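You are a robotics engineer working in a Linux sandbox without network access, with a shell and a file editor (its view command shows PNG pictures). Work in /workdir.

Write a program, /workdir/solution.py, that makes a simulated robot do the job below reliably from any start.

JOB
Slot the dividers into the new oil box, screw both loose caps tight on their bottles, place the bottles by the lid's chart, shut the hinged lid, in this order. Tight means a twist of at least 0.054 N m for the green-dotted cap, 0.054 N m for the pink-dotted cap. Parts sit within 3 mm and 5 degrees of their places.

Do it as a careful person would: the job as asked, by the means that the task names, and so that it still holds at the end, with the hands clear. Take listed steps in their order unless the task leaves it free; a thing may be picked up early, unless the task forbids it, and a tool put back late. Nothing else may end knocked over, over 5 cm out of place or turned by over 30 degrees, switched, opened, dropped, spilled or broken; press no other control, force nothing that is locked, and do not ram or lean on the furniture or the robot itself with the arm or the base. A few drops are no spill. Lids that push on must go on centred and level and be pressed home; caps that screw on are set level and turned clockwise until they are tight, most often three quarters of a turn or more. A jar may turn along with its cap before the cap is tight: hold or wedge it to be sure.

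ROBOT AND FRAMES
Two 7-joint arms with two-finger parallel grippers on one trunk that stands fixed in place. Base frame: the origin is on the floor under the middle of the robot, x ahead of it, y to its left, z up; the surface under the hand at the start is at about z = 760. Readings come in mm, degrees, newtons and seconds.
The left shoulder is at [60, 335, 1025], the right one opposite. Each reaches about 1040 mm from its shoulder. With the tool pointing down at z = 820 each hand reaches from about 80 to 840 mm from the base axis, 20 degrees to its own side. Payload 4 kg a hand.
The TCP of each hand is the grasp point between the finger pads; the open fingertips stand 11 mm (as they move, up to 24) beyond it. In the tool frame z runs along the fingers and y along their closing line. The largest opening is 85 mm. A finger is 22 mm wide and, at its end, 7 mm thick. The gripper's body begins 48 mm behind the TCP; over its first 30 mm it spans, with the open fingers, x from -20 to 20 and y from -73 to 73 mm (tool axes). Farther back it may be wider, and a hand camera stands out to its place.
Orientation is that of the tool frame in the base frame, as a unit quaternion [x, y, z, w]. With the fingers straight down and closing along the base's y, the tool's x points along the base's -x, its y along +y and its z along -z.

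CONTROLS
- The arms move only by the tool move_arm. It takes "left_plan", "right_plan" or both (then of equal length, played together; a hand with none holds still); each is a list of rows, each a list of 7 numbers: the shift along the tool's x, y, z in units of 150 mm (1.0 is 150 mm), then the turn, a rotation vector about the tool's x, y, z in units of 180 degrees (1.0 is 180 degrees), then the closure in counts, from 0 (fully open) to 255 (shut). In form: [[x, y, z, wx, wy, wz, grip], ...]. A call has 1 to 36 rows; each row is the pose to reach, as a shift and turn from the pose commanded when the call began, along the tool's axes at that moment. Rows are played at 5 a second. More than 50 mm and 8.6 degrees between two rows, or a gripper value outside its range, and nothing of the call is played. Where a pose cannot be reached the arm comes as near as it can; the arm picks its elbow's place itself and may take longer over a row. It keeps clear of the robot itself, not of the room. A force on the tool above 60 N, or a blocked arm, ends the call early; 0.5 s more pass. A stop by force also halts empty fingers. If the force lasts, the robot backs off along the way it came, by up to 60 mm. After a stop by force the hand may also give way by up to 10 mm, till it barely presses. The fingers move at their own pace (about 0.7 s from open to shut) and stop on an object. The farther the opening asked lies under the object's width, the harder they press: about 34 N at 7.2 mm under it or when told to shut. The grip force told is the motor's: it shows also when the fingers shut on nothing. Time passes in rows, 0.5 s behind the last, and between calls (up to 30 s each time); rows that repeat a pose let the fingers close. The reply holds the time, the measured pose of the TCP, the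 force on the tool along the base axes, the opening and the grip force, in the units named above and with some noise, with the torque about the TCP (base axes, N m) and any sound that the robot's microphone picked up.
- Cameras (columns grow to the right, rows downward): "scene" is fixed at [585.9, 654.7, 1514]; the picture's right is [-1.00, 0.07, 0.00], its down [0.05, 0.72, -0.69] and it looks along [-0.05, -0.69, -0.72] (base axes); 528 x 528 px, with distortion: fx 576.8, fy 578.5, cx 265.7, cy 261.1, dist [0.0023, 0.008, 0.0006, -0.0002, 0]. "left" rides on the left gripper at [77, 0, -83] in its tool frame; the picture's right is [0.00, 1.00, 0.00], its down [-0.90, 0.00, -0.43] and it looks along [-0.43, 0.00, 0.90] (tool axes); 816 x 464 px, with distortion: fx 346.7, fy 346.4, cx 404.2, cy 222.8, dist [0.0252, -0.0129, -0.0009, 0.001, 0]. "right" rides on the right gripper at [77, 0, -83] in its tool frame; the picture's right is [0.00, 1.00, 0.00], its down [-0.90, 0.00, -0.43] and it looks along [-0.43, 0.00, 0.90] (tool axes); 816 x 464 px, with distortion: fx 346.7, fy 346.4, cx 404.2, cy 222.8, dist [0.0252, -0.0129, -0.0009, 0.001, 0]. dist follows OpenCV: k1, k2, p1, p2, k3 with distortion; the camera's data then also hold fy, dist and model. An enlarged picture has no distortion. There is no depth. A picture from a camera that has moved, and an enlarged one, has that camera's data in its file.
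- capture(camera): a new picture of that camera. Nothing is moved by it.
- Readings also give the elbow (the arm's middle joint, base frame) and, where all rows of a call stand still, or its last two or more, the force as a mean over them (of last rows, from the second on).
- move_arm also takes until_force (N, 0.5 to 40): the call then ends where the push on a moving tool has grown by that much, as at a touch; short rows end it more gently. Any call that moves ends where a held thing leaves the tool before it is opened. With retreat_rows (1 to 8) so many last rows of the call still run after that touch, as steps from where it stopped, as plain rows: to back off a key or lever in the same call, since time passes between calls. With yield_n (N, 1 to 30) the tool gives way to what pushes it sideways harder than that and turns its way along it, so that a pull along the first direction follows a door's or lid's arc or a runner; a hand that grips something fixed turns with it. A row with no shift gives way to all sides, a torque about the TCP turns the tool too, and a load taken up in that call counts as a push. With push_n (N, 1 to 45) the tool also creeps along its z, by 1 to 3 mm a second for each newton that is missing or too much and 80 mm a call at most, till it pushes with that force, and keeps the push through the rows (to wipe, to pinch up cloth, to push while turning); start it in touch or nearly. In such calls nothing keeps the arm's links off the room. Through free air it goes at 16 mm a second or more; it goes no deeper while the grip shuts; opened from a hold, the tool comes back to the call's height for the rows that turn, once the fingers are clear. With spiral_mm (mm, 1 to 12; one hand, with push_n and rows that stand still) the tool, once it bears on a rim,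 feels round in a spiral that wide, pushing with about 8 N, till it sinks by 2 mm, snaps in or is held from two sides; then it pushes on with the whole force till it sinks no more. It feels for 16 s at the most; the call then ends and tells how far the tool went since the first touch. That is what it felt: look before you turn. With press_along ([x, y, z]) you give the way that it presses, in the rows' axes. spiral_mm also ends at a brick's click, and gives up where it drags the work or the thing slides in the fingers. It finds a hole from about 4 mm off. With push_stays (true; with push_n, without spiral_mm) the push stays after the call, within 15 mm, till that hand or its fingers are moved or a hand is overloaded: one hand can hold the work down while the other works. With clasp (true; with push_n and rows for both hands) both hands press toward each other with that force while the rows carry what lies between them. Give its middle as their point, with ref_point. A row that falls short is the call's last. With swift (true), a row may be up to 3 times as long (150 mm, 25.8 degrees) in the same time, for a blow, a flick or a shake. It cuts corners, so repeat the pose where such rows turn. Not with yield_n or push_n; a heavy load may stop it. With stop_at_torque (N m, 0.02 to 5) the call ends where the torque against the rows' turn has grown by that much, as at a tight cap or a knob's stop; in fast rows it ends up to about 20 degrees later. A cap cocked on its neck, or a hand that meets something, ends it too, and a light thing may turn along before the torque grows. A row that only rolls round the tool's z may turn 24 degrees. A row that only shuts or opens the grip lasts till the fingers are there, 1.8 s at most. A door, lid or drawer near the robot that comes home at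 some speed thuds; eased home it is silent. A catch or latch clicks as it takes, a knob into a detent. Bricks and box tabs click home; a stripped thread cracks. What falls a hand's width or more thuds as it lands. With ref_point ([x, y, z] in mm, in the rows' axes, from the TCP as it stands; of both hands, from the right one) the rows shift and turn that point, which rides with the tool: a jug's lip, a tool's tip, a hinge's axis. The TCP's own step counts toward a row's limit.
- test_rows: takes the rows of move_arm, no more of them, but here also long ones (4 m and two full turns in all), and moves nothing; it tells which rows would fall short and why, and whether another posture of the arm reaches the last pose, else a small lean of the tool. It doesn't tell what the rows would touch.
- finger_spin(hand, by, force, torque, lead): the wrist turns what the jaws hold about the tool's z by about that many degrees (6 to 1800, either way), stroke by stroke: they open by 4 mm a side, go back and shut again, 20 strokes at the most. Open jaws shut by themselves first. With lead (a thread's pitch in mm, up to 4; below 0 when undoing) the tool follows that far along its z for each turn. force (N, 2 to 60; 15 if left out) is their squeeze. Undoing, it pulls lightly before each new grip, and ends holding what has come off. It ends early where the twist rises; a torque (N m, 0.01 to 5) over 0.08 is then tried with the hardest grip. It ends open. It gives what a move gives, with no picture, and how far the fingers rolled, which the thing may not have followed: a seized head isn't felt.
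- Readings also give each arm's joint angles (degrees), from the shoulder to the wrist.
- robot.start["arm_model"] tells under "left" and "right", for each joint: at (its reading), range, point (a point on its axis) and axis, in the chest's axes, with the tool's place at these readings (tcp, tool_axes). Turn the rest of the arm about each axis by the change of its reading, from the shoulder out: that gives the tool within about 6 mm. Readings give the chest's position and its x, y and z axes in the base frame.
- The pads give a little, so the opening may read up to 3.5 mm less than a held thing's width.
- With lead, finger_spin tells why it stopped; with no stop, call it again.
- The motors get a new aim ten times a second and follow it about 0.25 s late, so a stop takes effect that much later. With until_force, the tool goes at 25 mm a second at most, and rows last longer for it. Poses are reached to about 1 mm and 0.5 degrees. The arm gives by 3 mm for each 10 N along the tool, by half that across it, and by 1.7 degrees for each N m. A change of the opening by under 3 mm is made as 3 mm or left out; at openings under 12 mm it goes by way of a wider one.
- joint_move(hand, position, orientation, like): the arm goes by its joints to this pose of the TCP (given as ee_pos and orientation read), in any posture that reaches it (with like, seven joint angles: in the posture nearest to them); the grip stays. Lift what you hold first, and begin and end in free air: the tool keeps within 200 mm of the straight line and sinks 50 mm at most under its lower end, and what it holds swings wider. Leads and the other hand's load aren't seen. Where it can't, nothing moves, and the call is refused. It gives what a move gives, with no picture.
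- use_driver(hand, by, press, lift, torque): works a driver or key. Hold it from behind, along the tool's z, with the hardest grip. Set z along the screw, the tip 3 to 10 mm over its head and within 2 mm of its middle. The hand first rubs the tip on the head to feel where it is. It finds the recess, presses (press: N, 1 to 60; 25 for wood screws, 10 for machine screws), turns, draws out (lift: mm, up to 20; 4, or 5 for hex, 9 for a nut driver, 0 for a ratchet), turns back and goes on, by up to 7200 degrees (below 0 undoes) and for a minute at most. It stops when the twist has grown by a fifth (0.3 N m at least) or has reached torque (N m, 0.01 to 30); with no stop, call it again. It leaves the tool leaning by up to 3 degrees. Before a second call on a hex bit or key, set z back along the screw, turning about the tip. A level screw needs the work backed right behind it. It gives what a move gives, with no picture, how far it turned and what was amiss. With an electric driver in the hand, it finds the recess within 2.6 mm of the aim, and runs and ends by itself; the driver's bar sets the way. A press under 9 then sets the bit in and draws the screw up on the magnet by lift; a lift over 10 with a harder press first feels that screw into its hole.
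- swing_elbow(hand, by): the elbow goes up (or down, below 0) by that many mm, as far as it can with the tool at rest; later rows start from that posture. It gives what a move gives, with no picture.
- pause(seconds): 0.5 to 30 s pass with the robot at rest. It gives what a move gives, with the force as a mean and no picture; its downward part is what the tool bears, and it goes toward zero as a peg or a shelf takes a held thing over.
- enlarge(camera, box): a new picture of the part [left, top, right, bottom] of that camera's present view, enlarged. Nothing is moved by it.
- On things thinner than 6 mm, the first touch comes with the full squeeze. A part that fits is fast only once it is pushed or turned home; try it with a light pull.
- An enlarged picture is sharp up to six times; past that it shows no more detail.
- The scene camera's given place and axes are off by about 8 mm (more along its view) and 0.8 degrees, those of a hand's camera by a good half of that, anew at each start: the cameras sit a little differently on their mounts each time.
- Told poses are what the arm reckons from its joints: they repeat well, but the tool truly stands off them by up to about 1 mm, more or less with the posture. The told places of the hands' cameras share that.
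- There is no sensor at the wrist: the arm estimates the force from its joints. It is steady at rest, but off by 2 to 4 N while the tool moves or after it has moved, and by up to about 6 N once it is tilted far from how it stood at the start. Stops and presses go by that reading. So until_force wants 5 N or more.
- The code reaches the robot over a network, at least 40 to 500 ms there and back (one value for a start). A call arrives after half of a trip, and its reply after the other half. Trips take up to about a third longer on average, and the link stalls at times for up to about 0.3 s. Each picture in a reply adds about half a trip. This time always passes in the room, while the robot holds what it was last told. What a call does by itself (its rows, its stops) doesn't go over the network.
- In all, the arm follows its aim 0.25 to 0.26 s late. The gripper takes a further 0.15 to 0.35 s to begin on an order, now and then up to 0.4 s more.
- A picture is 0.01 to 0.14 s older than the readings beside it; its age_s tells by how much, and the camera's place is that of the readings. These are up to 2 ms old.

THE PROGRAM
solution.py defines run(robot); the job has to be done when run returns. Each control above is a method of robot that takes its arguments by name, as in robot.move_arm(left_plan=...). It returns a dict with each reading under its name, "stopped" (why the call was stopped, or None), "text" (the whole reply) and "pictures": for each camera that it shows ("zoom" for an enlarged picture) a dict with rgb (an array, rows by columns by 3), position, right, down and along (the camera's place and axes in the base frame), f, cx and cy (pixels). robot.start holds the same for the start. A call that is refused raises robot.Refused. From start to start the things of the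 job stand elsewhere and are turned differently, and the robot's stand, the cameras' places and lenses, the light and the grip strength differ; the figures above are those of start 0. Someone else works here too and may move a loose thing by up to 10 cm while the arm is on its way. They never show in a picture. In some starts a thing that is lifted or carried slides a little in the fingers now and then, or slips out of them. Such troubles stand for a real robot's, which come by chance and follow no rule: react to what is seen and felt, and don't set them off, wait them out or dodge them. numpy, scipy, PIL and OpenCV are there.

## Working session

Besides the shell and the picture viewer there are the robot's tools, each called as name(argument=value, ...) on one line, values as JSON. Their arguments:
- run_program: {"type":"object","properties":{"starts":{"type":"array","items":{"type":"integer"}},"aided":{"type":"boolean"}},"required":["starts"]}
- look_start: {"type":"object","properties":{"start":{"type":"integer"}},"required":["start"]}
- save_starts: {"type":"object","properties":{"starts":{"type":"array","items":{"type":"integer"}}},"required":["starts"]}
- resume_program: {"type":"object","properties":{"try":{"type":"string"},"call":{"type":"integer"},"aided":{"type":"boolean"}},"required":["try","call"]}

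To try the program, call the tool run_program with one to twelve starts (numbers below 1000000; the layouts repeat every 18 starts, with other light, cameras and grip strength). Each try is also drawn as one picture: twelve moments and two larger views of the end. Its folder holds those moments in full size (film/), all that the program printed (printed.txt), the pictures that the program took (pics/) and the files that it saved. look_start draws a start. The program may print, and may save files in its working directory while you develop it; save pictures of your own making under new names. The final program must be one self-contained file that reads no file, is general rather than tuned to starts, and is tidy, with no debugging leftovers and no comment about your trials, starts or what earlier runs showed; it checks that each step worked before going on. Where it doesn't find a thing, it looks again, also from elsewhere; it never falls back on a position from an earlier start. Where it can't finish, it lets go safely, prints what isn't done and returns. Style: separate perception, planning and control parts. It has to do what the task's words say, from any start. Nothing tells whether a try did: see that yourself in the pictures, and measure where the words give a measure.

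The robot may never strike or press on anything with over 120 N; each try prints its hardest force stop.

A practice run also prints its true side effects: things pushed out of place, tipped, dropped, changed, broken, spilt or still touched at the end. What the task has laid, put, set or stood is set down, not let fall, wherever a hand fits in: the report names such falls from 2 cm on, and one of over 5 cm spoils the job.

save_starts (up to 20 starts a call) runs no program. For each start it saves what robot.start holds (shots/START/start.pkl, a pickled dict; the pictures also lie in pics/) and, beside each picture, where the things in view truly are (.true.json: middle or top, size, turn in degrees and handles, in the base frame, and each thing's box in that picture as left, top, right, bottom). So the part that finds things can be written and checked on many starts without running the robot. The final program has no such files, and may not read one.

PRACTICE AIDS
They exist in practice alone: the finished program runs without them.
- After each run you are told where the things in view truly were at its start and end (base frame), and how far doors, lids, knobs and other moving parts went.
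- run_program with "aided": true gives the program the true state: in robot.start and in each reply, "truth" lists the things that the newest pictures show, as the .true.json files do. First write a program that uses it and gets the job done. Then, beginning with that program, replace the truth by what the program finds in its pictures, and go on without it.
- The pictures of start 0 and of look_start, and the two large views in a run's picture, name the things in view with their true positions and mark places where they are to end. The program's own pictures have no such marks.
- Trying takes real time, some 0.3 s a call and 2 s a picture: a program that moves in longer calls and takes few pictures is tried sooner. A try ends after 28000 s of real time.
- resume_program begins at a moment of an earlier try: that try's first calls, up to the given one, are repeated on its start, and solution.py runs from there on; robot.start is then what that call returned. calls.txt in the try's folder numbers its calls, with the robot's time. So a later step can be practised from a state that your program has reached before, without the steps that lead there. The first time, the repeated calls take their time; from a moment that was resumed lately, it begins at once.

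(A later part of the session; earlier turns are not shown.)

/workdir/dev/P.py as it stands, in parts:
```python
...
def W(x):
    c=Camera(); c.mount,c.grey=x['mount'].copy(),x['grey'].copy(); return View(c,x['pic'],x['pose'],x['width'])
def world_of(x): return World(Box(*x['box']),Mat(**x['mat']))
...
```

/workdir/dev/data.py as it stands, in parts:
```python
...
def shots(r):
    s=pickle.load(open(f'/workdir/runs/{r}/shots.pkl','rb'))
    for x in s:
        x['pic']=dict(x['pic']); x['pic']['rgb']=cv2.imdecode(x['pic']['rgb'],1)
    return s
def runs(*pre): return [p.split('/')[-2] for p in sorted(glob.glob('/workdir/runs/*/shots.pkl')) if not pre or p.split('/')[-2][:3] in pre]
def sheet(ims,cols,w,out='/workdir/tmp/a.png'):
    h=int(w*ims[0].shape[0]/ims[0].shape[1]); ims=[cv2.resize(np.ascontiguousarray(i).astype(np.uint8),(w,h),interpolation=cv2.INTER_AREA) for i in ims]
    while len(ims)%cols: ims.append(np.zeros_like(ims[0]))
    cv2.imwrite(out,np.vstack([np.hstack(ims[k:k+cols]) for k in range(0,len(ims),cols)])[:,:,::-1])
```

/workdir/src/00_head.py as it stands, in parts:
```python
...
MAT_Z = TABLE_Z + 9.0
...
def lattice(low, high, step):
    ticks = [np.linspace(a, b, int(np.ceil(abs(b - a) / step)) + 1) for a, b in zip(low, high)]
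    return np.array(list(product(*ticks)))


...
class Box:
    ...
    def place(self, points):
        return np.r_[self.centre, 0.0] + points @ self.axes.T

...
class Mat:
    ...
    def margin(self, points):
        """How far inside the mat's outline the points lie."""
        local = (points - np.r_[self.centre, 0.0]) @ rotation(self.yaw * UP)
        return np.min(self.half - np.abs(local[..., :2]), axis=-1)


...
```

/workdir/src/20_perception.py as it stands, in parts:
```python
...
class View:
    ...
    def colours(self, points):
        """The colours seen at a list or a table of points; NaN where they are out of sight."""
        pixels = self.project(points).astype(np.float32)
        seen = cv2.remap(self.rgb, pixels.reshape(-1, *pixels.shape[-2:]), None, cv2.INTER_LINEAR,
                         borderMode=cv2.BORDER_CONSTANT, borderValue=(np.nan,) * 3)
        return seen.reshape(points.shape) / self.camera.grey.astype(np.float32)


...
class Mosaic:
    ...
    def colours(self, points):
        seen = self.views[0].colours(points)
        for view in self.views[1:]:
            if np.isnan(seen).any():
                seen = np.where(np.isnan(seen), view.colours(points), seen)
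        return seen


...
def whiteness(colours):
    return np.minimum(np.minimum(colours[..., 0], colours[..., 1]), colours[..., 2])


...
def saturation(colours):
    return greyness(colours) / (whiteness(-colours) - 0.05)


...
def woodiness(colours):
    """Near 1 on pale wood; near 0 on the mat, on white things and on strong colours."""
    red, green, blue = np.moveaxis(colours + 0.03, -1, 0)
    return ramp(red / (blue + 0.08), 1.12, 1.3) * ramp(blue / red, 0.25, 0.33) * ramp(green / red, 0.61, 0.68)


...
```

```bash
cd /workdir; sed -n 1,420p src/20_perception.py
```

```text
# ======================================================================================
# Perception
# ======================================================================================

class Camera:
    """A hand's camera: how it really sits on its mount, and how the grey mat looks to it."""

    def __init__(self):
        self.mount = np.zeros(6)        # shift and turn off its told pose, in the tool's axes
        self.grey = np.full(3, 110.0)


class View:
    """One picture. Its colours count in units of the mat's; where the fingers show it has none."""

    def __init__(self, camera, picture, hand_pose, opening):
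        self.camera, self.picture, self.tcp, self.tool = camera, picture, hand_pose[:3], axes(hand_pose)
        self.rgb = picture["rgb"].astype(np.float32)
        finger = finger_shape(opening)
        for part, mirror in product((finger[:70], finger[70:105], finger[105:]), (1.0, -1.0)):
            pixels = self.project(self.tcp + part * [1.0, mirror, 1.0] @ self.tool.T)
            cv2.fillConvexPoly(self.rgb, cv2.convexHull(np.clip(pixels, -3e3, 3e3).astype(np.int32)), (np.nan,) * 3)

    @property
    def position(self):
        return self.tcp + self.tool @ (CAMERA_AT + self.camera.mount[:3])

    @property
    def turn(self):
        return rotation(self.tool @ self.camera.mount[3:])

    def project(self, points):
        picture = self.picture
        local = (points - self.position) @ (self.turn @ np.c_[picture["right"], picture["down"], picture["along"]])
        x, y = np.clip(np.moveaxis(local[..., :2] / np.maximum(local[..., 2:], 1.0), -1, 0), -1.6, 1.6)
        if "dist" in picture:
            k1, k2, p1, p2, k3 = picture["dist"]
            r2 = np.minimum(x * x + y * y, 2.5)
            swell = 1.0 + r2 * (k1 + r2 * (k2 + r2 * k3)) + 2 * (p1 * y + p2 * x)
            x, y = x * swell + p2 * r2, y * swell + p1 * r2
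        return np.stack([picture["cx"] + picture["f"] * x, picture["cy"] + picture.get("fy", picture["f"]) * y], -1)

    def colours(self, points):
        """The colours seen at a list or a table of points; NaN where they are out of sight."""
        pixels = self.project(points).astype(np.float32)
        seen = cv2.remap(self.rgb, pixels.reshape(-1, *pixels.shape[-2:]), None, cv2.INTER_LINEAR,
                         borderMode=cv2.BORDER_CONSTANT, borderValue=(np.nan,) * 3)
        return seen.reshape(points.shape) / self.camera.grey.astype(np.float32)


def zoom_box(sample, hand_pose, target, half):
    """The part of a hand camera's picture, like the sample, that shows the target."""
    size, ray = np.array(sample["rgb"].shape[1::-1]), in_tool(hand_pose, target) - CAMERA_AT
    right, down = np.array([0.0, 1.0, 0.0]), np.cross(CAMERA_ALONG, [0.0, 1.0, 0.0])
    scale = sample["f"] / (ray @ CAMERA_ALONG)
    reach = size * np.clip(scale * half / size[0], 1.0 / 12.0, 0.5)
    middle = np.clip([sample["cx"] + scale * ray @ right, sample["cy"] + scale * ray @ down], reach, size - reach)
    return [int(edge) for edge in np.r_[middle - reach, middle + reach]]


class Mosaic:
    """Several pictures from one place, the sharpest first."""

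    def __init__(self, views):
        self.views, self.position = views, views[0].position

    def colours(self, points):
        seen = self.views[0].colours(points)
        for view in self.views[1:]:
            if np.isnan(seen).any():
                seen = np.where(np.isnan(seen), view.colours(points), seen)
        return seen


class Sheet:
    """A level grid of points, to which pictures are rectified."""

    def __init__(self, low, high, step):
        self.step = step
        self.xy = np.stack(np.meshgrid(*(np.arange(a, b, step) for a, b in zip(low, high)), indexing="ij"), -1)

    def at(self, height):
        return np.dstack([self.xy, np.full(self.xy.shape[:2], height)])

    def offsets(self, reach):
        """The points of a filter's window, from its middle."""
        ticks = self.step * np.arange(-(reach // self.step), reach // self.step + 1)
        return np.stack(np.meshgrid(ticks, ticks, indexing="ij"), -1)

    def ring(self, inner, outer):
        radius = norm(self.offsets(outer))
        return ((inner <= radius) & (radius <= outer)).astype(np.uint8)

    def least(self, image, inner, outer):
        """The least value on a ring round each point, thin gaps aside."""
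        return cv2.erode(cv2.dilate(np.nan_to_num(image, nan=-9.0), np.ones((3, 3), np.uint8)), self.ring(inner, outer))

    def patches(self, mask):
        """The rectangle round each patch of the mask: middle, length, width and direction."""
        for outline in cv2.findContours(mask.astype(np.uint8), cv2.RETR_EXTERNAL, cv2.CHAIN_APPROX_SIMPLE)[0]:
            middle, sides, angle = cv2.minAreaRect(self.xy[outline[:, 0, 1], outline[:, 0, 0]].astype(np.float32))
            yield np.array(middle), max(sides), min(sides), angle + 90.0 * (sides[1] > sides[0])


def mean_over(image, window):
    """The mean in a window round each point, of the part that is in sight."""
    seen = np.isfinite(image)
    total, share = (cv2.filter2D(layer.astype(np.float32), -1, (window / window.sum()).astype(np.float32),
                                 borderType=cv2.BORDER_CONSTANT) for layer in (np.where(seen, image, 0.0), seen))
    return np.where(share > 0.6, total / np.maximum(share, 0.6), np.nan)


def ramp(value, low, high):
    return np.clip((value - low) / (high - low), 0.0, 1.0)


def warmth(colours):
    return colours[..., 0] - colours[..., 2]


def whiteness(colours):
    return np.minimum(np.minimum(colours[..., 0], colours[..., 1]), colours[..., 2])


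def greyness(colours):
    """Zero on white, grey and black, and the lower the stronger a colour is."""
    return whiteness(colours) + whiteness(-colours)


def saturation(colours):
    return greyness(colours) / (whiteness(-colours) - 0.05)


def paleness(colours):
    """Like whiteness, but lower on light colours."""
    return np.maximum(whiteness(colours) + 0.5 * greyness(colours), 0.0)


def amber(colours):
    """Near 1 on the dark brown glass of the bottles."""
    red, green, _ = np.moveaxis(colours + 0.03, -1, 0)
    return ramp(red / green, 1.15, 1.4) * ramp(-red, -1.2, -0.85)


def tint(colour):
    """A colour as a point that moves little when the light gets brighter or dimmer."""
    level = colour.mean(axis=-1, keepdims=True) + 0.15
    return np.concatenate([colour / level, 0.35 * np.log(level)], axis=-1)


def likeness(colours, colour):
    return np.nan_to_num(np.exp(-(norm(tint(colours) - tint(colour)) / 0.35) ** 2))


def is_dot(colour):
    """Whether the colour is a loose cap's green or pink; its inside is neither, in warm light or cold."""
    return bool(abs(colour[1] - (colour[0] + colour[2]) / 2) > 0.13 * (colour.mean() + 0.05))


def woodiness(colours):
    """Near 1 on pale wood; near 0 on the mat, on white things and on strong colours."""
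    red, green, blue = np.moveaxis(colours + 0.03, -1, 0)
    return ramp(red / (blue + 0.08), 1.12, 1.3) * ramp(blue / red, 0.25, 0.33) * ramp(green / red, 0.61, 0.68)


DOT_FEATURES = (lambda colours: -whiteness(colours), lambda colours: -greyness(colours))


# ---- fitting shapes to edges -----------------------------------------------------------

@dataclass
class Edges:
    """Points on the edges of a shape, with the edges' directions and the way out of the shape."""
    points: np.ndarray
    along: np.ndarray
    outward: np.ndarray

    def __add__(self, other):
        return Edges(*(np.vstack(pair) for pair in zip(vars(self).values(), vars(other).values())))

    def only(self, chosen):
        return Edges(*(part[chosen] for part in vars(self).values()))


def straight_edge(start, end, outward, step):
    points = np.linspace(start, end, max(2, int(norm(end - start) / step)))
    return Edges(points, np.tile(unit(end - start), (len(points), 1)), np.tile(outward, (len(points), 1)))


def round_edge(middle, first, second, radius, angles):
    outward = np.cos(angles)[:, None] * first + np.sin(angles)[:, None] * second
    return Edges(middle + radius * outward, np.cross(np.cross(first, second), outward), outward)


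def across_sight(edges, eye):
    """For each edge point, the way out of the shape as it is seen from there."""
    across = unit(np.cross(edges.along, edges.points - eye))
    return across * np.where(np.sum(across * edges.outward, axis=1) < 0, -1.0, 1.0)[:, None]


def best_match(views, shapes, outline, features, reach, step, share=75):
    """Of the shapes, each shifted by up to `reach`, the one whose outline stands out the most.

    Gives that shape, its shift, and the fall of a feature that `share` percent of the outline show.
    """
    shifts, best = lattice((-reach, -reach, 0.0), (reach, reach, 0.0), step), (-np.inf,)
    gaps = np.array([-1.0, 1.0])[:, None, None, None, None] * np.array([0.5, 0.8 + 0.5 * step])[:, None, None, None]
    for shape in shapes:
        falls = []
        for view in views:
            edges = outline(shape, view.position)
            inside, outside = view.colours(edges.points + shifts[:, None] + gaps * across_sight(edges, view.position))
            falls.append(np.max([feature(inside) - feature(outside) for feature in features], axis=0))
        falls = np.concatenate(falls, axis=2)
        seen = np.isfinite(falls).all(axis=0)
        scores = np.nansum(np.clip(falls, -0.3, 0.8), axis=(0, 2)) / np.maximum(seen.sum(axis=1), 0.5 * seen.shape[1])
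        k = scores.argmax()
        if scores[k] > best[0]:
            clear = np.percentile(falls[:, k, seen[k]].max(axis=0), 100 - share) if seen[k].mean() > 0.4 else 0.0
            best = (scores[k], shape, shifts[k], clear)
    return best[1:]


def trace(view, edges, feature, reach):
    """Where near each edge point the feature falls most steeply on the way out.

    Gives how far out that is, the size of the fall, and the normal of the plane of sight there.
    """
    rays, across = edges.points - view.position, across_sight(edges, view.position)
    pixel = np.median(norm(rays)) / view.picture["f"]
    blur = max(0.9 * pixel, 0.25)
    offsets = np.arange(-reach - 3 * blur, reach + 3.5 * blur, blur / 2)
    line = edges.points[:, None] + offsets[:, None] * across[:, None]
    profiles = np.mean([feature(view.colours(line + aside * edges.along[:, None])) for aside in (-0.6, 0.0, 0.6)], axis=0)
    falls = np.nan_to_num(-5.0 * gaussian_filter1d(profiles, 2.0, axis=1, order=1, truncate=3.0))[:, 5:-5]
    peak = 1 + np.argmax(falls[:, 1:-1], axis=1)
    before, fall, after = (falls[np.arange(len(peak)), peak + k] for k in (-1, 0, 1))
    found = offsets[5 + peak] + blur / 2 * np.clip((after - before) / np.maximum(4 * fall - 2 * (before + after), 1e-6), -1, 1)
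    fall = np.where((fall >= before) & (fall >= after), fall, 0.0)
    return found, fall, unit(np.cross(edges.along, rays + found[:, None] * across))


def settle(misses, guess, slack, scale):
    """The numbers, within about `slack` of the guess, that make the misses least, outliers aside."""
    def costs(change):
        miss = misses(guess + change * slack) / scale
        return np.r_[np.sign(miss) * np.sqrt(np.log1p(miss ** 2)), change]
    return guess + least_squares(costs, np.zeros(len(guess)), max_nfev=12).x * slack


# ---- the box, the mat and the chart ----------------------------------------------------

def spot_box(view):
    """The rough place of the open box: a wooden rim with none outside it on three sides."""
    sheet = Sheet((250.0, -450.0), (900.0, 450.0), 2.0)
    wood = woodiness(view.colours(sheet.at(RIM_Z)))
    best = (0.45, None)
    for yaw in np.arange(-60.0, 61.0, 4.0):
        local = sheet.offsets(110.0) @ rotation(yaw * UP)[:2, :2]
        beyond = np.abs(local) - BOX_HALF
        out = beyond.max(axis=-1)
        sides = [(beyond[..., 0] == out) & (local[..., 0] < 0)] + [
            (beyond[..., 1] == out) & (s * local[..., 1] > 0) for s in (1, -1)]
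        score = np.nan_to_num(np.min([mean_over(wood, side & (np.abs(out + 8.0) < 7.0))
                                      - mean_over(wood, side & (np.abs(out - 8.0) < 7.0)) for side in sides], axis=0))
        if score.max() > best[0]:
            best = (score.max(), Box(sheet.xy.reshape(-1, 2)[score.argmax()], yaw))
    return best[1]


def commonest_grey(view):
    """The usual colour of what is dull on the table; that is roughly the mat's."""
    colours = view.colours(lattice((350, -400, MAT_Z), (750, 400, MAT_Z), 8.0)) * view.camera.grey
    dull = colours[(colours[:, 2] > 0.75 * colours[:, 0]) & (colours[:, 1] > 40.0)]
    return np.median(dull, axis=0) if len(dull) else view.camera.grey


def grey_of_mat(view, box):
    """The mat's colour in front of the box and to its right, as the camera gives it."""
    points = np.vstack([lattice((-120, -60, MAT_Z), (-85, 60, MAT_Z), 5.0), lattice((-60, -130, MAT_Z), (60, -95, MAT_Z), 5.0)])
    return np.nanmedian(view.colours(box.place(points)), axis=0) * view.camera.grey


def rim_edges(inner):
    """The outer or the inner edges of the rim in the box's frame, the hinge and the grooves left out."""
    half, edges = BOX_HALF - WALL * inner, []
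    for axis, end in ((0, -1), (1, 1), (1, -1), (0, 1))[:3 + inner]:
        normal, along = np.eye(3)[axis] * end, np.eye(3)[1 - axis]
        middle, span = normal * half[axis] + RIM_Z * UP, along * (half[1 - axis] - 3.0)
        edge = straight_edge(middle - span, middle + span, normal * (-1 if inner else 1), 3.5)
        edges.append(edge.only(np.abs(np.abs(edge.points @ along) - CELL_PITCH[1 - axis] / 2) > 6.0 * inner))
    return sum(edges[1:], edges[0])


def fit_box(views, box, calibrate=False):
    """The box fitted to its rim in these views, or None. Can find the camera's mount as well."""
    camera = views[0].camera
    numbers = np.r_[box.centre, box.yaw, camera.mount]
    slack = np.r_[30.0, 30.0, 10.0, np.repeat([3.0, 0.4], 3)][:9 if calibrate else 3]
    for reach in (11.0, 5.0, 2.0, 1.2):
        sightings = []
        for view, inner in product(views, (False, True)[:1 + (reach < 3.0)]):
            rim = rim_edges(inner)
            edges = Edges(box.place(rim.points), rim.along @ box.axes.T, rim.outward @ box.axes.T)
            over_mat = np.sum((view.position - edges.points) * edges.outward, axis=1, keepdims=True) < 0.0
            feature = whiteness if inner else lambda colours: warmth(colours) + over_mat * whiteness(colours)
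            _, fall, normals = trace(view, edges, feature, reach)
            good = fall > (0.08 if inner else 0.17)
            sightings.append((view, rim.only(good), normals[good] @ view.turn))

        def misses(trial):
            camera.mount = np.r_[trial, numbers[len(trial):]][3:]
            there = Box(trial[:2], trial[2])
            return np.concatenate([np.sum((there.place(rim.points) - view.position) * (normals @ view.turn.T), axis=1)
                                   for view, rim, normals in sightings])

        numbers[:len(slack)] = settle(misses, numbers[:len(slack)], slack, reach / 3.0)
        box = Box(numbers[:2].copy(), numbers[2])
    close = np.abs(misses(numbers)) < 0.8
    support = np.abs(np.vstack([rim.outward for _, rim, _ in sightings])[close, :2]).sum(axis=0)
    return box if np.all(support > 33 * len(views)) else None


def locate_box(view, guess):
    """The box where it was, or else wherever it now stands in the picture; or None."""
    box = fit_box([view], guess)
    if box is None:
        guess = spot_box(view)
        box = guess and fit_box([view], guess)
    return box


def find_mat(views, box):
    """The grey mat that the box stands on, or None."""
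    sheet = Sheet(box.centre - 450.0, box.centre + 450.0, 2.0)
    seen = np.array([view.colours(sheet.at(MAT_Z)) for view in views])
    grey = np.any((saturation(seen) < 0.17) & (np.abs(whiteness(seen) - 0.9) < 0.4), axis=0)
    grey &= ~np.any((warmth(seen) > 0.9) & (woodiness(seen) < 0.2) & (saturation(seen) > 0.7), axis=0)
    grey = cv2.morphologyEx(grey.astype(np.uint8), cv2.MORPH_OPEN, sheet.ring(0.0, 10.0))
    for middle, length, width, yaw in sorted(sheet.patches(grey), key=lambda patch: -patch[1] * patch[2]):
        mat = Mat(middle, np.array([length, width]) / 2 - 0.5, yaw)
        if mat.margin(box.point(0.0, 0.0, MAT_Z)) > BOX_HALF.min():
            return mat
    return None


def read_chart(view, box):
    """The colours of the chart's nine dots, by row and column of the box, or None."""
    turns = np.linspace(0.0, 2 * np.pi, 12, endpoint=False)
    places = list(product(CHART_ROWS, CHART_PITCH * np.array([-1.0, 0.0, 1.0])))

    def dots(angle, radius):
        return [round_edge(box.lid_point(angle, *place, CHART_DEPTH), *box.lid_axes(angle).T[:2], radius, turns)
                for place in places]

    angle, shift, contrast = best_match(
        [view], LID_OPEN + np.arange(-8.0, 8.5), lambda a, _: sum(dots(a, CHART_DOT)[1:], dots(a, CHART_DOT)[0]),
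        DOT_FEATURES, 4.0, 1.0)
    colours = np.array([np.median(view.colours(dot.points + shift), axis=0) for dot in dots(angle, 0.55 * CHART_DOT)])
    return colours if contrast > 0.2 and np.isfinite(colours).all() else None


# ---- the dividers ----------------------------------------------------------------------

def divider_outline(divider, eye):
    """The edges of a divider against the mat; of a standing one, its holder may hide the middle."""
    frame, half, edges = divider.axes, divider.half, []
    local = (eye - divider.middle) @ frame
    for axis, *signs in product(range(3), (-1.0, 1.0), (-1.0, 1.0)):
        corner, along = np.insert(signs, axis, 0.0), np.eye(3)[axis] * (half[axis] - 0.8)
        if np.sum(corner * local > half) == 1:
            edges.append(straight_edge(*(divider.middle + frame @ (corner * half + s * along) for s in (-1.0, 1.0)),
                                       frame @ corner, (3.0, 1.0 if divider.roll else 0.3, 2.0)[axis]))
    edges = sum(edges[1:], edges[0])
    return edges if divider.roll else edges.only(np.abs((edges.points - divider.middle) @ frame[:, 0]) > HOLDER_HALF[0] + 5.0)


def fit_divider(views, guesses, reach, swing=4.0):
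    """The divider that fits the pictures best near one of the guesses, or None."""
    for step in (1.0, 0.3):
        turns = np.arange(-swing, swing + 0.1, 2.0 * step)
        divider, shift, contrast = best_match(views, [replace(guess, yaw=guess.yaw + turn) for guess in guesses for turn in turns],
                                              divider_outline, [woodiness], reach, step, 55)
        guesses, reach, swing = [replace(divider, middle=divider.middle + shift)], 1.5, 1.2
    return guesses[0] if contrast > 0.3 else None


def with_notches_read(views, divider):
    """The lying divider, rolled the way that its notches tell."""
    pitch = CELL_PITCH[int(divider.length == SHORT)]
    lines = np.array([[[end * pitch / 2 + slack, 0.0, depth] for depth in range(4, 14)] for end in (-1, 1) for slack in range(-3, 4)])
    darkest = [np.nansum([view.colours(divider.middle + lines * [1, 1, side] @ divider.axes.T)[..., 0].mean(axis=1).reshape(2, -1).min(axis=1)
                          for view in views]) for side in (1.0, -1.0)]
    return divider if (darkest[0] < darkest[1]) == (divider.length == LONG) else replace(divider, roll=-divider.roll)


class WoodMap:
    """What one view shows on the mat's plane: 1 for wood not yet accounted for, -1 for no wood."""

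    def __init__(self, view, world):
        self.eye, self.low = view.position, world.box.centre - 380.0
        points = Sheet(self.low, self.low + 760.0, 1.0).at(MAT_Z)
        wood = np.nan_to_num(2.0 * woodiness(view.colours(points)) - 1.0)
        self.weights = np.where(world.mat.margin(points) > 3.0, wood, np.minimum(wood, 0.0)).astype(np.float32)
        for block in world.box.blocks(world.lid) + world.holders:
            self.account_for(*block)

    def pixels(self, points):
        rays = points - self.eye
        return (self.eye[:2] + rays[..., :2] * (MAT_Z - self.eye[2]) / rays[..., 2:] - self.low)[..., ::-1].astype(np.float32)

    def account_for(self, middle, frame, half):
        corners = middle + lattice(-half - 1.5, half + 1.5, 200.0) @ frame.T
        cv2.fillConvexPoly(self.weights, cv2.convexHull(self.pixels(corners).round().astype(np.int32)), 0.0)

    def at(self, points):
        return cv2.remap(self.weights, self.pixels(points), None, cv2.INTER_LINEAR)

    def cover(self, middles, frames, halves):
```

```bash
cd /workdir; sed -n 420,736p src/20_perception.py
```

```text
    def cover(self, middles, frames, halves):
        """For each of many plates, the weights summed over its silhouette, in square mm."""
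        face = lattice((-0.97, 0.0, -0.9), (0.97, 0.0, 0.9), 0.13)
        sight = np.einsum("ni,nij->nj", middles - self.eye, frames) / (middles - self.eye)[:, 2:]
        areas = 4.0 * halves.prod(axis=1) * np.abs(sight / halves).sum(axis=1)
        return areas * self.at(middles[:, None] + np.einsum("nij,nkj->nki", frames, face * halves[:, None])).mean(axis=1)


def fit_plate(maps, near):
    """The divider, in whatever attitude, that best covers the wood left over near that point; or None."""
    def plates(numbers):
        x, y, z, yaw, length, roll, pitch = numbers
        return (np.c_[x, y, z], Rotation.from_euler("ZYX", np.c_[yaw, pitch, roll], degrees=True).as_matrix(),
                np.c_[length, np.full((len(x), 2), [DIVIDER_THICKNESS, DIVIDER_HEIGHT])] / 2)

    def cost(numbers):
        middles, frames, halves = plates(numbers)
        sunk = MAT_Z - middles[:, 2] + np.sum(np.abs(frames[:, 2]) * halves, axis=1)
        return 200.0 * np.maximum(sunk, 0.0) - 20.0 * np.minimum(sunk, 0.0) - np.mean([m.cover(middles, frames, halves) for m in maps], axis=0)

    bounds = [*(near[:2, None] + [-50.0, 50.0]), (MAT_Z, MAT_Z + 30.0), (0.0, 180.0), (SHORT, LONG), (-100.0, 100.0), (-12.0, 12.0)]
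    best = differential_evolution(cost, bounds, maxiter=120, polish=False, updating="deferred", vectorized=True, seed=0)
    return Divider(best.x[:3], *best.x[3:]) if best.fun < -300.0 else None


def refit(views, rough):
    """A roughly known divider, fitted as standing or as lying flat, whichever it nearly does; or None."""
    if 15.0 < abs(rough.roll) < 55.0:
        return None
    roll, height = (0.0, DIVIDER_HEIGHT) if abs(rough.roll) < 45.0 else (90.0, DIVIDER_THICKNESS)
    exact = fit_divider(views, [Divider(np.r_[rough.middle[:2], MAT_Z + height / 2], rough.yaw, size, roll) for size in (LONG, SHORT)], 9.0)
    return with_notches_read(views, exact) if roll and exact else exact


def upright_strips(views, world, sheet):
    """Where wood seems to rise straight up from the mat, as rough dividers."""
    wood = np.array([woodiness(view.colours(sheet.at(MAT_Z + height))) for view in views for height in (8.0, 26.0)])
    wood = (np.nan_to_num(wood, nan=1.0).min(axis=0) > 0.7) & np.isfinite(wood).any(axis=0) & (world.mat.margin(sheet.at(MAT_Z)) > 3.0)
    return [Divider(middle, yaw, length)
            for middle, length, width, yaw in sheet.patches(cv2.morphologyEx(wood.astype(np.uint8), cv2.MORPH_CLOSE, sheet.ring(0.0, 3.0)))
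            if SHORT - 15.0 < length < LONG + 15.0 and width < 21.0]


def find_dividers(views, world):
    """The dividers outside the box: first those that stand, then fallen ones in the wood that is left over."""
    sheet, dividers = Sheet(world.box.centre - 380.0, world.box.centre + 380.0, 1.0), []
    for rough in upright_strips(views, world, sheet) + [Divider(middle, azimuth(frame[:, 0]), LONG) for middle, frame, _ in world.holders]:
        if all(norm(divider.middle[:2] - rough.middle[:2]) > 15.0 for divider in dividers):
            dividers += filter(None, [refit(views, rough)])
    points, maps = sheet.at(MAT_Z + 8.0), [WoodMap(view, world) for view in views]
    while len(dividers) < 4 - world.seated:
        for wood_map, divider in product(maps, dividers):
            wood_map.account_for(*divider.block)
        left_over = cv2.GaussianBlur(np.maximum(np.mean([wood_map.at(points) for wood_map in maps], axis=0), 0.0), (0, 0), 9.0)
        rough = fit_plate(maps, points.reshape(-1, 3)[left_over.argmax()])
        if rough is None:
            break
        dividers.append(refit(views, rough) or rough)
    return dividers


def wood_at(view, divider):
    """Whether the picture shows wood all along where the divider is thought to be."""
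    line = divider.middle + np.linspace(-0.9, 0.9, 20)[:, None] * divider.half[0] * divider.axes[:, 0]
    return bool(np.nanmean(woodiness(view.colours(line))) > 0.75)


def end_offset(view, top, along, length):
    """How much farther along than thought a held divider is, told by its end over the mat; or None."""
    end = top + length / 2 * along
    corner = end - (DIVIDER_HEIGHT - 3.0 if (view.position - end) @ along > 0 else 3.0) * UP
    across = np.cross(UP, along)
    _, fall, normals = trace(view, straight_edge(corner - 0.6 * across, corner + 0.6 * across, along, 0.3), woodiness, 6.0)
    if np.median(fall) < 0.4:
        return None
    return float(np.median(normals @ (view.position - corner) / (normals @ along)))


# ---- bottles and caps ------------------------------------------------------------------

def can_stand(world, point):
    """Whether there is ground at that point, with room for a thing, in the part of the table that matters."""
    box = world.box
    if np.all(np.abs(box.local(point)[:2]) < BOX_HALF + 7.0):
        return any(norm(point - box.cell(number)) < 8.0 and point[2] == FLOOR_Z for number in range(9))
    margin = world.mat.margin(point)
    return point[2] == (MAT_Z if margin > -6.0 else TABLE_Z) and margin > -190.0 and not box.behind(point)


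def survey_sheet(box, step):
    return Sheet(box.centre + [-260.0, -180.0], box.centre + [200.0, 470.0], step)


def peaks(scores, least, span):
    """Where the scores have a peak higher than that, the highest first."""
    smooth = cv2.GaussianBlur(np.maximum(scores, 0.0), (0, 0), 1.5) * (scores > least)
    return sorted(zip(*np.nonzero((smooth > 0.0) & (smooth == maximum_filter(smooth, span)))), key=lambda index: -scores[index])


def item_scores(colours, sheet, kind):
    """For each point of a rectified picture, how well it passes for the top of such an item.

    A cap shows a white ring round a dot, an open bottle a white disc in dark glass, and a
    lying cap or bottle a white patch with nothing white around it.
    """
    if kind == "lying":
        return sheet.least(paleness(colours), 0.0, 6.5) - np.fmax(mean_over(paleness(colours), sheet.ring(16.0, 18.0)), 0.8)
    if kind == "open":
        return sheet.least(paleness(colours), 0.0, 5.5) + np.minimum(sheet.least(-paleness(colours), 9.0, 10.0), -0.6)
    white, grey = (sheet.least(image, 8.6, 9.6) - mean_over(image, sheet.ring(0.0, 7.0))
                   for image in (whiteness(colours), greyness(colours)))
    return np.nan_to_num(np.minimum(np.maximum(white, grey), sheet.least(whiteness(colours), 8.6, 9.6) - 0.5))


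def sightings_of_items(view, world):
    """Where one view seems to show an item: its score, its kind and the point of the ground under it."""
    sheet, found = survey_sheet(world.box, 1.0), []
    for kind, height, least in (*((*pair, 0.12) for pair in HEIGHT.items()), ("lying", 20.0, 0.4)):
        points = sheet.at(MAT_Z - 3.0 + height)
        scores = item_scores(view.colours(points), sheet, kind)
        for index, ground in product(peaks(scores, least, 15), (TABLE_Z, MAT_Z, FLOOR_Z)[:2 + (kind == "bottle")]):
            ray = points[index] - view.position
            point = np.r_[view.position[:2] + ray[:2] * (ground + height - view.position[2]) / ray[2], ground]
            if can_stand(world, point) and not any(kind != "lying" and norm(point - place) < 5.0 for place in world.doubted):
                found.append((scores[index], kind, point))
    return found


def top_outline(item, _):
    """The edge of the dropper in an open bottle, of the dot on a cap, or of an overturned cap's mouth."""
    radius = DROPPER_RADIUS if item.kind == "open" else DOT_RADIUS if item.upright else MOUTH_RADIUS
    return round_edge(item.middle + HEIGHT[item.kind] / 2 * UP, *np.eye(3)[:2], radius, np.arange(32) * np.pi / 16)


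def lying_outline(item, eye):
    """The edges of the white of a lying item's cap: its sides, its ends, and the dot or mouth that is in sight."""
    middle, half = item.top - HEIGHT["cap"] / 2 * item.axis, HEIGHT["cap"] / 2
    side = unit(np.cross(item.axis, eye - middle))
    edges = [straight_edge(*(middle + s * CAP_RADIUS * side + end * (half - 2.0) * item.axis for end in (-1.0, 1.0)), s * side, 1.5)
             for s in (-1.0, 1.0)]
    for way in (item.axis, -item.axis):
        face = middle + half * way, np.cross(side, item.axis), side
        edges.append(replace(round_edge(*face, CAP_RADIUS - 0.7, np.linspace(-1.0, 1.0, 9)), outward=np.tile(way, (9, 1))))
        if unit(eye - middle) @ way > 0.25 and (item.kind == "cap" or way is item.axis):
            disc = round_edge(*face, (DOT_RADIUS + MOUTH_RADIUS) / 2, np.linspace(-2.4, 2.4, 13))
            edges.append(replace(disc, outward=-disc.outward))
    return sum(edges[1:], edges[0])


def lying_item(kind, cap_middle, yaw):
    return Item(kind, cap_middle - (HEIGHT[kind] - HEIGHT["cap"] / 2) * heading(yaw), heading(yaw))


def fit_item(views, item, reach, swing=9.0):
    """The item fitted to the pictures near where it was, or None."""
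    features = [paleness] if item.lying or item.kind == "open" else DOT_FEATURES
    for step in (1.0, 0.25):
        shapes = [item]
        if item.lying:
            middle = item.top - HEIGHT["cap"] / 2 * item.axis
            shapes = [lying_item(item.kind, middle, azimuth(item.axis) + turn) for turn in np.arange(-swing, swing + 0.1, 6.0 * step)]
        shape, shift, contrast = best_match(views, shapes, lying_outline if item.lying else top_outline, features, reach, step, 55 if item.lying else 75)
        item, reach, swing = replace(item, base=shape.base + shift, axis=shape.axis), 1.0, 4.5
    return item if contrast > 0.15 else None


def disc_colour(view, middle, axis):
    first, second = np.linalg.svd(axis[None])[2][1:]
    rings = [round_edge(middle, first, second, radius, np.arange(8) * np.pi / 4).points for radius in (2.5, 5.0)]
    return np.median(view.colours(np.vstack(rings)), axis=0)


def label_colour(views, bottle):
    """The colour of the label, from the view that shows the most of it."""
    for view in sorted(views, key=lambda view: abs(unit(view.position - bottle.base) @ bottle.axis)):
        side = unit(np.cross(bottle.axis, view.position - bottle.base))
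        arc = round_edge(bottle.base, np.cross(side, bottle.axis), side, BODY_RADIUS, np.linspace(-0.8, 0.8, 7)).points
        colour = np.median(view.colours(np.vstack([arc + h * bottle.axis for h in range(12, 27, 3)])), axis=0)
        if np.isfinite(colour).all():
            return colour
    return None


def read_standing(views, kind, base):
    """The upright item, or overturned cap, on which the views agree; or None."""
    views = [view for view in views if np.isfinite(disc_colour(view, base + HEIGHT[kind] * UP, UP)).all()]
    fits = [(view, fit_item([view], Item(kind, base, UP), 4.0)) for view in views]
    fits = [(view, fit.base, disc_colour(view, fit.top, UP)) for view, fit in fits if fit is not None]
    fits = [fit for fit in fits if norm(tint(fit[2]) - tint(np.median([other[2] for other in fits], axis=0))) < 0.2]
    if len(fits) < 2 or (kind == "bottle" and 2 * len(fits) <= len(views)):
        return None
    views, bases, colours = zip(*fits)
    item = Item(kind, np.mean(bases, axis=0), UP, np.median(colours, axis=0))
    if kind == "open":
        return replace(item, colour=label_colour(views, item))
    return Item(kind, item.top, -UP) if kind == "cap" and not is_dot(item.colour) else item


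def glass_around(views, point, distances):
    """For every five degrees round the point, how clearly a strip of glass shows at one of these distances."""
    spots = np.array([[point + out * heading(turn) + aside * heading(turn + 90.0) for aside in (-18.0, -6.0, -2.0, 2.0, 6.0, 18.0)]
                      for turn in np.arange(0.0, 360.0, 5.0) for out in distances])
    glass = np.nan_to_num([amber(view.colours(spots)) for view in views]).reshape(len(views), 72, len(distances), -1)
    return (glass[..., 1:-1].mean(axis=3) - glass[..., [0, -1]].mean(axis=3)).max(axis=2).mean(axis=0)


def read_lying(views, point):
    """The lying item whose cap is over that point of the ground, or None. A loose cap may point either way."""
    shoulder, foot = (glass_around(views, point + 22.0 * UP, np.arange(*span, 1.5)) for span in ((12.0, 19.0), (45.0, 56.0)))
    glass = gaussian_filter1d(np.minimum(shoulder, foot), 1.0, mode="wrap")
    if glass.max() > 0.42:
        bottle = fit_item(views, lying_item("bottle", point + BODY_RADIUS * UP, 5.0 * glass.argmax() + 180.0), 4.0, 24.0)
        return bottle and replace(bottle, colour=label_colour(views, bottle))
    return fit_item(views, lying_item("cap", point + CAP_RADIUS * UP, 0.0), 4.0, 90.0)


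def read_ends(view, cap):
    """The lying cap, turned the right way round by whether the end in sight has the dot or the mouth; or None."""
    cap = fit_item([view], cap, 7.0, 24.0)
    if cap is None:
        return None
    near = cap.axis * np.sign((view.position - cap.middle) @ cap.axis)
    dotted = is_dot(disc_colour(view, cap.middle + HEIGHT["cap"] / 2 * near, near))
    return lying_item("cap", cap.middle, azimuth(near if dotted else -near))


def bottle_pattern():
    """Points on and beside a bottle, as height, radius and angle from the side that is seen, and for
    each how much it counts that it is white, and that it has the bottle's own colour."""
    arc, sides = np.linspace(-1.2, 1.2, 5), (-np.pi / 2, np.pi / 2)
    groups = [((45.0, 51.5, 58.0), [CAP_RADIUS], arc, 1.0, 0.0), ((46.0, 51.5, 57.0), [CAP_RADIUS + 2.5], sides, -0.5, 0.0),
              ((40.0, 63.0), [CAP_RADIUS], arc[1:4], -0.5, 0.0), ([60.0], [5.5], np.arange(6.0), 0.0, 0.3),
              ((8.0, 14.0, 22.0, 28.0), [BODY_RADIUS], arc, 0.0, 1.0), ((8.0, 18.0, 28.0), [BODY_RADIUS + 2.5], sides, 0.0, -0.5),
              ((2.0, 34.0), [BODY_RADIUS], arc[1:4], 0.0, -0.5)]
    return np.array([[*point, *np.divide(group[3:], np.prod([len(part) for part in group[:3]]))]
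                     for group in groups for point in product(*group[:3])]).T


def fit_leaning(views, eye, seen, colour):
    """The bottle of that colour, in whatever attitude, whose cap lies near the line from the eye to
    the point seen; and how well it fits."""
    height, radius, angle, as_white, as_coloured = bottle_pattern()

    def bottles(numbers):
        x, y, z, yaw, tilt = numbers
        along = Rotation.from_euler("ZY", np.c_[yaw, tilt], degrees=True).apply(UP)
        return eye + np.outer((z - eye[2]) / (seen - eye)[2], seen - eye) + np.c_[x, y, 0.0 * z], along

    def cost(numbers):
        tops, along = bottles(numbers)
        bases, scores = tops - HEIGHT["bottle"] * along, []
        for view in views:
            side = unit(np.cross(along, view.position - bases))
            frames = np.stack([along, np.cross(side, along), side], axis=1)
            colours = view.colours(bases[:, None] + np.c_[height, radius * np.cos(angle), radius * np.sin(angle)] @ frames)
            scores.append(np.nan_to_num(ramp(paleness(colours), 0.8, 1.4)) @ as_white + likeness(colours, colour) @ as_coloured)
        return np.maximum(TABLE_Z - bases[:, 2], 0.0) - np.mean(scores, axis=0)

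    bounds = [(-14.0, 14.0), (-14.0, 14.0), (TABLE_Z + 8.0, RIM_Z + 64.0), (-180.0, 180.0), (0.0, 130.0)]
    best = differential_evolution(cost, bounds, maxiter=70, popsize=24, polish=False, updating="deferred", vectorized=True, seed=0)
    (top,), (along,) = bottles(best.x[:, None])
    along = along if along[2] < 0.98 else UP
    return -best.fun, Item("bottle", top - HEIGHT["bottle"] * along, along, colour)


def find_stray_bottle(views, world, colour):
    """The bottle of that colour, wherever and however it has come to rest; or None.

    The search starts from white patches near that colour that are no known item's.
    """
    sheet, fits = survey_sheet(world.box, 1.5), []
    points = sheet.at(RIM_Z)
    for view in views:
        colours, rays = view.colours(points), unit(points - view.position)
        near = maximum_filter(mean_over(likeness(colours, colour), sheet.ring(0.0, 6.0)), 55)
        scores = np.nan_to_num(sheet.least(paleness(colours), 0.0, 5.0) * near)
        for item in world.items:
            scores[norm(np.cross(rays, item.top - 6.0 * item.axis - view.position)) < 13.0] = 0.0
        fits += [fit_leaning(views, view.position, points[index], colour) for index in peaks(scores, 0.3, 15)[:3]]
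    score, bottle = max(fits, key=lambda fit: fit[0], default=(0.0, None))
    return bottle if score > 0.95 else None


def find_items(views, sightings):
    """The bottles and caps among the sightings, a list for each view, that bear a closer look."""
    items, tried = [], []
    for _, kind, point in sorted(sum(sightings, []), key=lambda sighting: (sighting[1] == "lying", -sighting[0])):
        if (any(norm((item.top - point)[:2]) < 19.0 for item in items)
                or any(k == kind and norm(p - point) < 4.0 for k, p in tried)):
            continue
        tried.append((kind, point))
        if kind == "lying":
            showing = {view: p for view, seen in zip(views, sightings) for _, k, p in seen if k == kind and norm(p - point) < 9.0}
            item = read_lying(list(showing), np.mean(list(showing.values()), axis=0)) if len(showing) > 1 else None
        else:
            item = read_standing(views, kind, point)
        items += [item] * (item is not None)
    bodies = [item.base + h * item.axis for item in items if item.lying and item.kind != "cap" for h in (8.0, 20.0, 32.0)]
    return [item for item in items if item.lying or all(norm((item.base - body)[:2]) > item.radius + 8.0 for body in bodies)]


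def all_counted(items, spare):
    """Whether there are nine bottles, each with its number, a cap for each open one, and no more than that many to spare."""
    kinds, numbers = Counter(item.kind for item in items), [item.number for item in items if item.kind != "cap"]
    return len(numbers) == 9 and None not in numbers and 0 <= kinds["cap"] - kinds["open"] <= spare


def name_items(items, chart):
    """Gives each item whose colour shows the number of its dot on the chart."""
    def match(things, numbers):
        things = [thing for thing in things if thing.colour is not None]
        costs = np.array([[norm(tint(thing.colour) - tint(chart[number])) for number in numbers] for thing in things])
        for k, choice in zip(*linear_sum_assignment(costs.reshape(len(things), len(numbers)))):
            things[k].number = numbers[choice]

    match([item for item in items if item.kind != "cap"], range(len(chart)))
    match([item for item in items if item.kind == "cap"], [item.number for item in items if item.kind == "open" and item.number is not None])
```

```bash
cd /workdir/dev; cat data.py wl.py P.py; grep -n "shot" ../runs/031_start198/printed.txt | sed -n 40,52p
```

```text
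import pickle,cv2,numpy as np,glob,os
def shots(r):
    s=pickle.load(open(f'/workdir/runs/{r}/shots.pkl','rb'))
    for x in s:
        x['pic']=dict(x['pic']); x['pic']['rgb']=cv2.imdecode(x['pic']['rgb'],1)
    return s
def runs(*pre): return [p.split('/')[-2] for p in sorted(glob.glob('/workdir/runs/*/shots.pkl')) if not pre or p.split('/')[-2][:3] in pre]
def sheet(ims,cols,w,out='/workdir/tmp/a.png'):
    h=int(w*ims[0].shape[0]/ims[0].shape[1]); ims=[cv2.resize(np.ascontiguousarray(i).astype(np.uint8),(w,h),interpolation=cv2.INTER_AREA) for i in ims]
    while len(ims)%cols: ims.append(np.zeros_like(ims[0]))
    cv2.imwrite(out,np.vstack([np.hstack(ims[k:k+cols]) for k in range(0,len(ims),cols)])[:,:,::-1])
from P import *
import re,ast
def item_of(k,n,b,rest):
    b=np.array(ast.literal_eval(b)); m=re.match(r' ax(-?\d+)(?: tilt(\d+))?',rest); ax=-UP if rest.startswith(' INV') else UP
    if m: t=np.radians(float(m[2] or 90)); ax=heading(float(m[1])) if not m[2] else np.sin(t)*heading(float(m[1]))+np.cos(t)*UP
    return Item(k,b,ax,None,None if n=='None' else int(n))
def items_in(l): return [item_of(*m) for m in re.findall(r'(bottle|cap|open)#(\w+)(\[[^\]]*\])( ax-?\d+(?: tilt\d+)?| INV|)',l)]
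def world_at(run,line):
    L=open(f'/workdir/runs/{run}/printed.txt').read().split('\n')[:line]; w=World(seated=4)
    for l in L:
        m=re.search(r'=> (?:locate|fit)_box box(\[.*?\])@(\S+)',l)
        if m: w.box=Box(np.array(ast.literal_eval(m[1])),float(m[2]))
        m=re.search(r'find_mat mat(\[.*?\])(\[.*?\])@(\S+)',l)
        if m: w.mat=Mat(np.array(ast.literal_eval(m[1])),np.array(ast.literal_eval(m[2])),float(m[3]))
        if l.startswith('=> name_items'): w.items=items_in(l)
        if l.startswith('=> find_stray_bottle'): w.items+=items_in(l)
        if l.startswith('=> tell_ends [True'):
            n=items_in(l)[0]; o=min(w.items,key=lambda i:norm(i.middle-n.middle)); o.base,o.axis=n.base,n.axis
    w.holders=[Divider(w.box.point(x,-195,785.),90.,LONG).holder for x in (70,20,-30,-80)]
    return w
import sys; sys.path.insert(0,'/workdir/dev')
from data import *
import time,warnings
for f in ('00_head','20_perception','30_planning'): exec(compile(open(f'/workdir/src/{f}.py').read(),f,'exec'))
np.set_printoptions(precision=2,suppress=True,linewidth=200)
def V(cam,x): return View(cam[x['hand']],x['pic'],x['pose'],x['width'])
def tbox(x):
    t=[t for t in x['truth'] if t['name']=='hinged lid']
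    return Box(np.array(t[0]['pivot'][:2])-[66.5,0],0.) if t else None
def W(x):
    c=Camera(); c.mount,c.grey=x['mount'].copy(),x['grey'].copy(); return View(c,x['pic'],x['pose'],x['width'])
def world_of(x): return World(Box(*x['box']),Mat(**x['mat']))
def mosaics(s,i,n=2): return [Mosaic([W(s[i+3*k+1]),W(s[i+3*k+2]),W(s[i+3*k])]) for k in range(n)]
280:  shot 39 survey_dividers
287:  shot 40 survey_dividers
288:  shot 41 survey_dividers
295:  shot 42 survey_dividers
296:  shot 43 survey_dividers
313:  shot 44 look_at_box
317:  shot 45 survey_dividers
318:  shot 46 survey_dividers
320:  shot 47 survey_dividers
321:  shot 48 survey_dividers
329:  shot 49 survey_dividers
330:  shot 50 survey_dividers
337:  shot 51 survey_dividers
```

```bash
cd /workdir/dev; cat > /tmp/v.py <<'E'
from P import *
s=shots('031_start198')
idx=[i for i,x in enumerate(s) if x['tag']=='survey_dividers']; print(idx[:16])
ims=[]
for i in (34,36,38):
    x=s[i]; v=W(x); ims.append(x['pic']['rgb']); print(x['tag'],x['target'],x['grey'])
    w=woodiness(x['pic']['rgb']/x['grey']); ims.append(np.dstack([w*255]*3))
sheet(ims,2,700)
E
PYTHONPATH=.:$PYTHONPATH python /tmp/v.py
```

```text
[15, 16, 17, 18, 34, 35, 36, 37, 38, 39, 40, 41, 42, 43, 45, 46]
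survey_dividers [ 580.65 -209.55  784.  ] [127.04 131.84 130.3 ]
survey_dividers [ 580.65 -209.55  784.  ] [127.04 131.84 130.3 ]
survey_dividers [ 560.73 -159.51  784.  ] [127.04 131.84 130.3 ]
```

View /workdir/tmp/a.png

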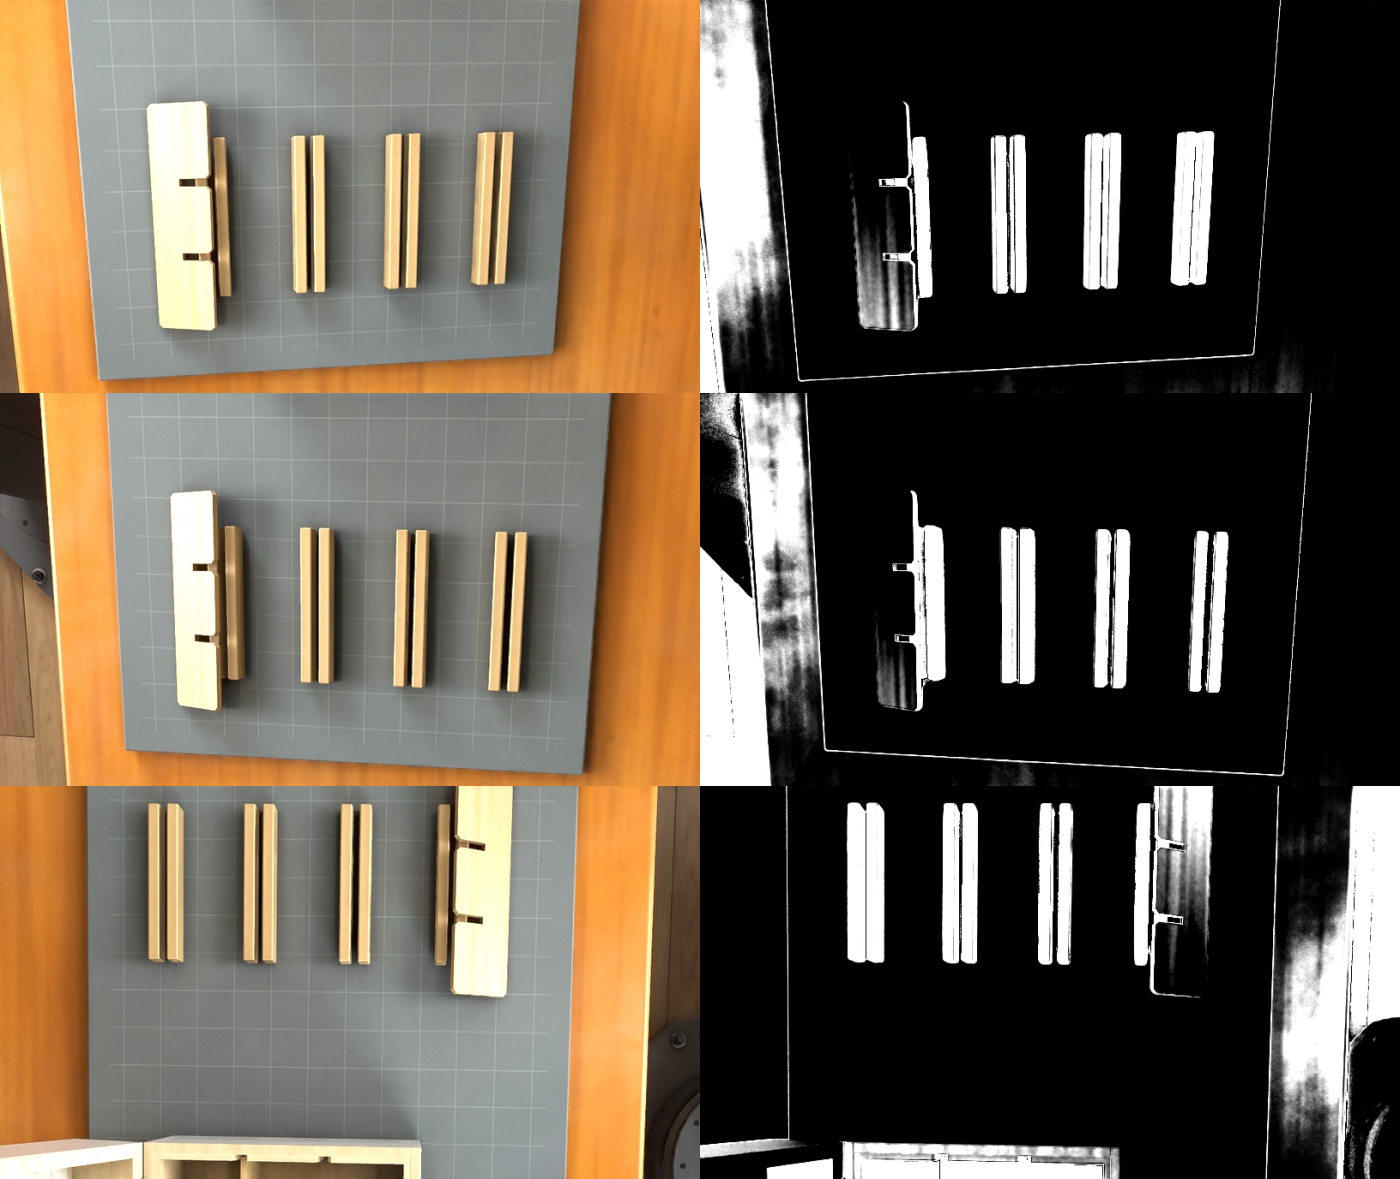

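```bash
cd /workdir/dev; cat > /tmp/v.py <<'E'
from P import *
seen=set(); out=[]
for r in runs()[::-1]:
    st=r.split('start')[1]
    if st in seen: continue
    try: s=shots(r)
    except Exception as e: continue
    xs=[x for x in s if x['tag']=='survey_dividers' and x.get('mat') and x.get('target') is not None]
    if not xs: continue
    seen.add(st); m=[]
    for x in xs[:8]:
        w=world_of(x); v=W(x)
        pts=w.box.place(lattice((-110,-270,MAT_Z),(90,-80,MAT_Z),3.)); pts=pts[w.mat.margin(pts)>6]
        c=v.colours(pts); c=c[np.isfinite(c).all(1)]; g=c[(woodiness(c)<0.05)&(saturation(c)<0.1)]
        m.append(np.percentile(whiteness(g),[50,90]))
    print(st,(255/x['grey']).min().round(2),np.max(m,0).round(2),end=' | ')
E
PYTHONPATH=.:$PYTHONPATH python /tmp/v.py; grep -n "woodiness\|saturation" ../src/*.py | cut -c1-60
```

```text
421 2.17 [0.81 1.  ] | 420 2.7 [0.92 1.19] | 418 2.54 [0.88 1.04] | 416 3.03 [0.88 1.07] | 415 2.6 [1.01 1.27] | 207 2.09 [0.88 1.1 ] | 198 1.93 [1.09 1.38] | 413 2.25 [0.81 1.01] | 411 1.93 [0.98 1.23] | 404 2.21 [0.99 1.17] | 383 2.49 [0.92 1.13] | 381 2.63 [1.07 1.29] | 412 2.07 [0.91 1.14] | 410 2.48 [0.89 1.14] | 407 2.79 [0.95 1.2 ] | 406 2.51 [0.92 1.17] | 380 2.34 [0.87 1.04] | 372 3.1 [0.9  1.18] | 369 2.62 [1.01 1.31] | 367 2.38 [0.93 1.16] | 365 1.94 [0.99 1.17] | 361 2.53 [0.97 1.2 ] | 322 2.65 [1.08 1.29] | 321 2.97 [1.08 1.26] | 323 2.26 [0.9 1.1] | 320 2.28 [0.93 1.14] | 310 2.95 [1.  1.2] | 308 2.34 [0.86 1.14] | 307 2.39 [0.98 1.25] | 305 2.43 [0.93 1.18] | 304 2.51 [0.83 1.09] | 303 2.22 [0.96 1.21] | 302 2.38 [1.1  1.28] | 301 3.31 [1.05 1.26] | 300 2.93 [1.02 1.2 ] | 206 3.3 [1.02 1.3 ] | 0 2.56 [0.99 1.21] | ../src/20_perception.py:131:def saturation(colours):
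../src/20_perception.py:161:def woodiness(colours):
../src/20_perception.py:257:    wood = woodiness(view.colour
../src/20_perception.py:338:    grey = np.any((saturation(se
../src/20_perception.py:339:    grey &= ~np.any((warmth(seen
../src/20_perception.py:384:                                
../src/20_perception.py:404:        wood = np.nan_to_num(2.0
../src/20_perception.py:456:    wood = np.array([woodiness(v
../src/20_perception.py:484:    return bool(np.nanmean(woodi
../src/20_perception.py:492:    _, fall, normals = trace(vie
```

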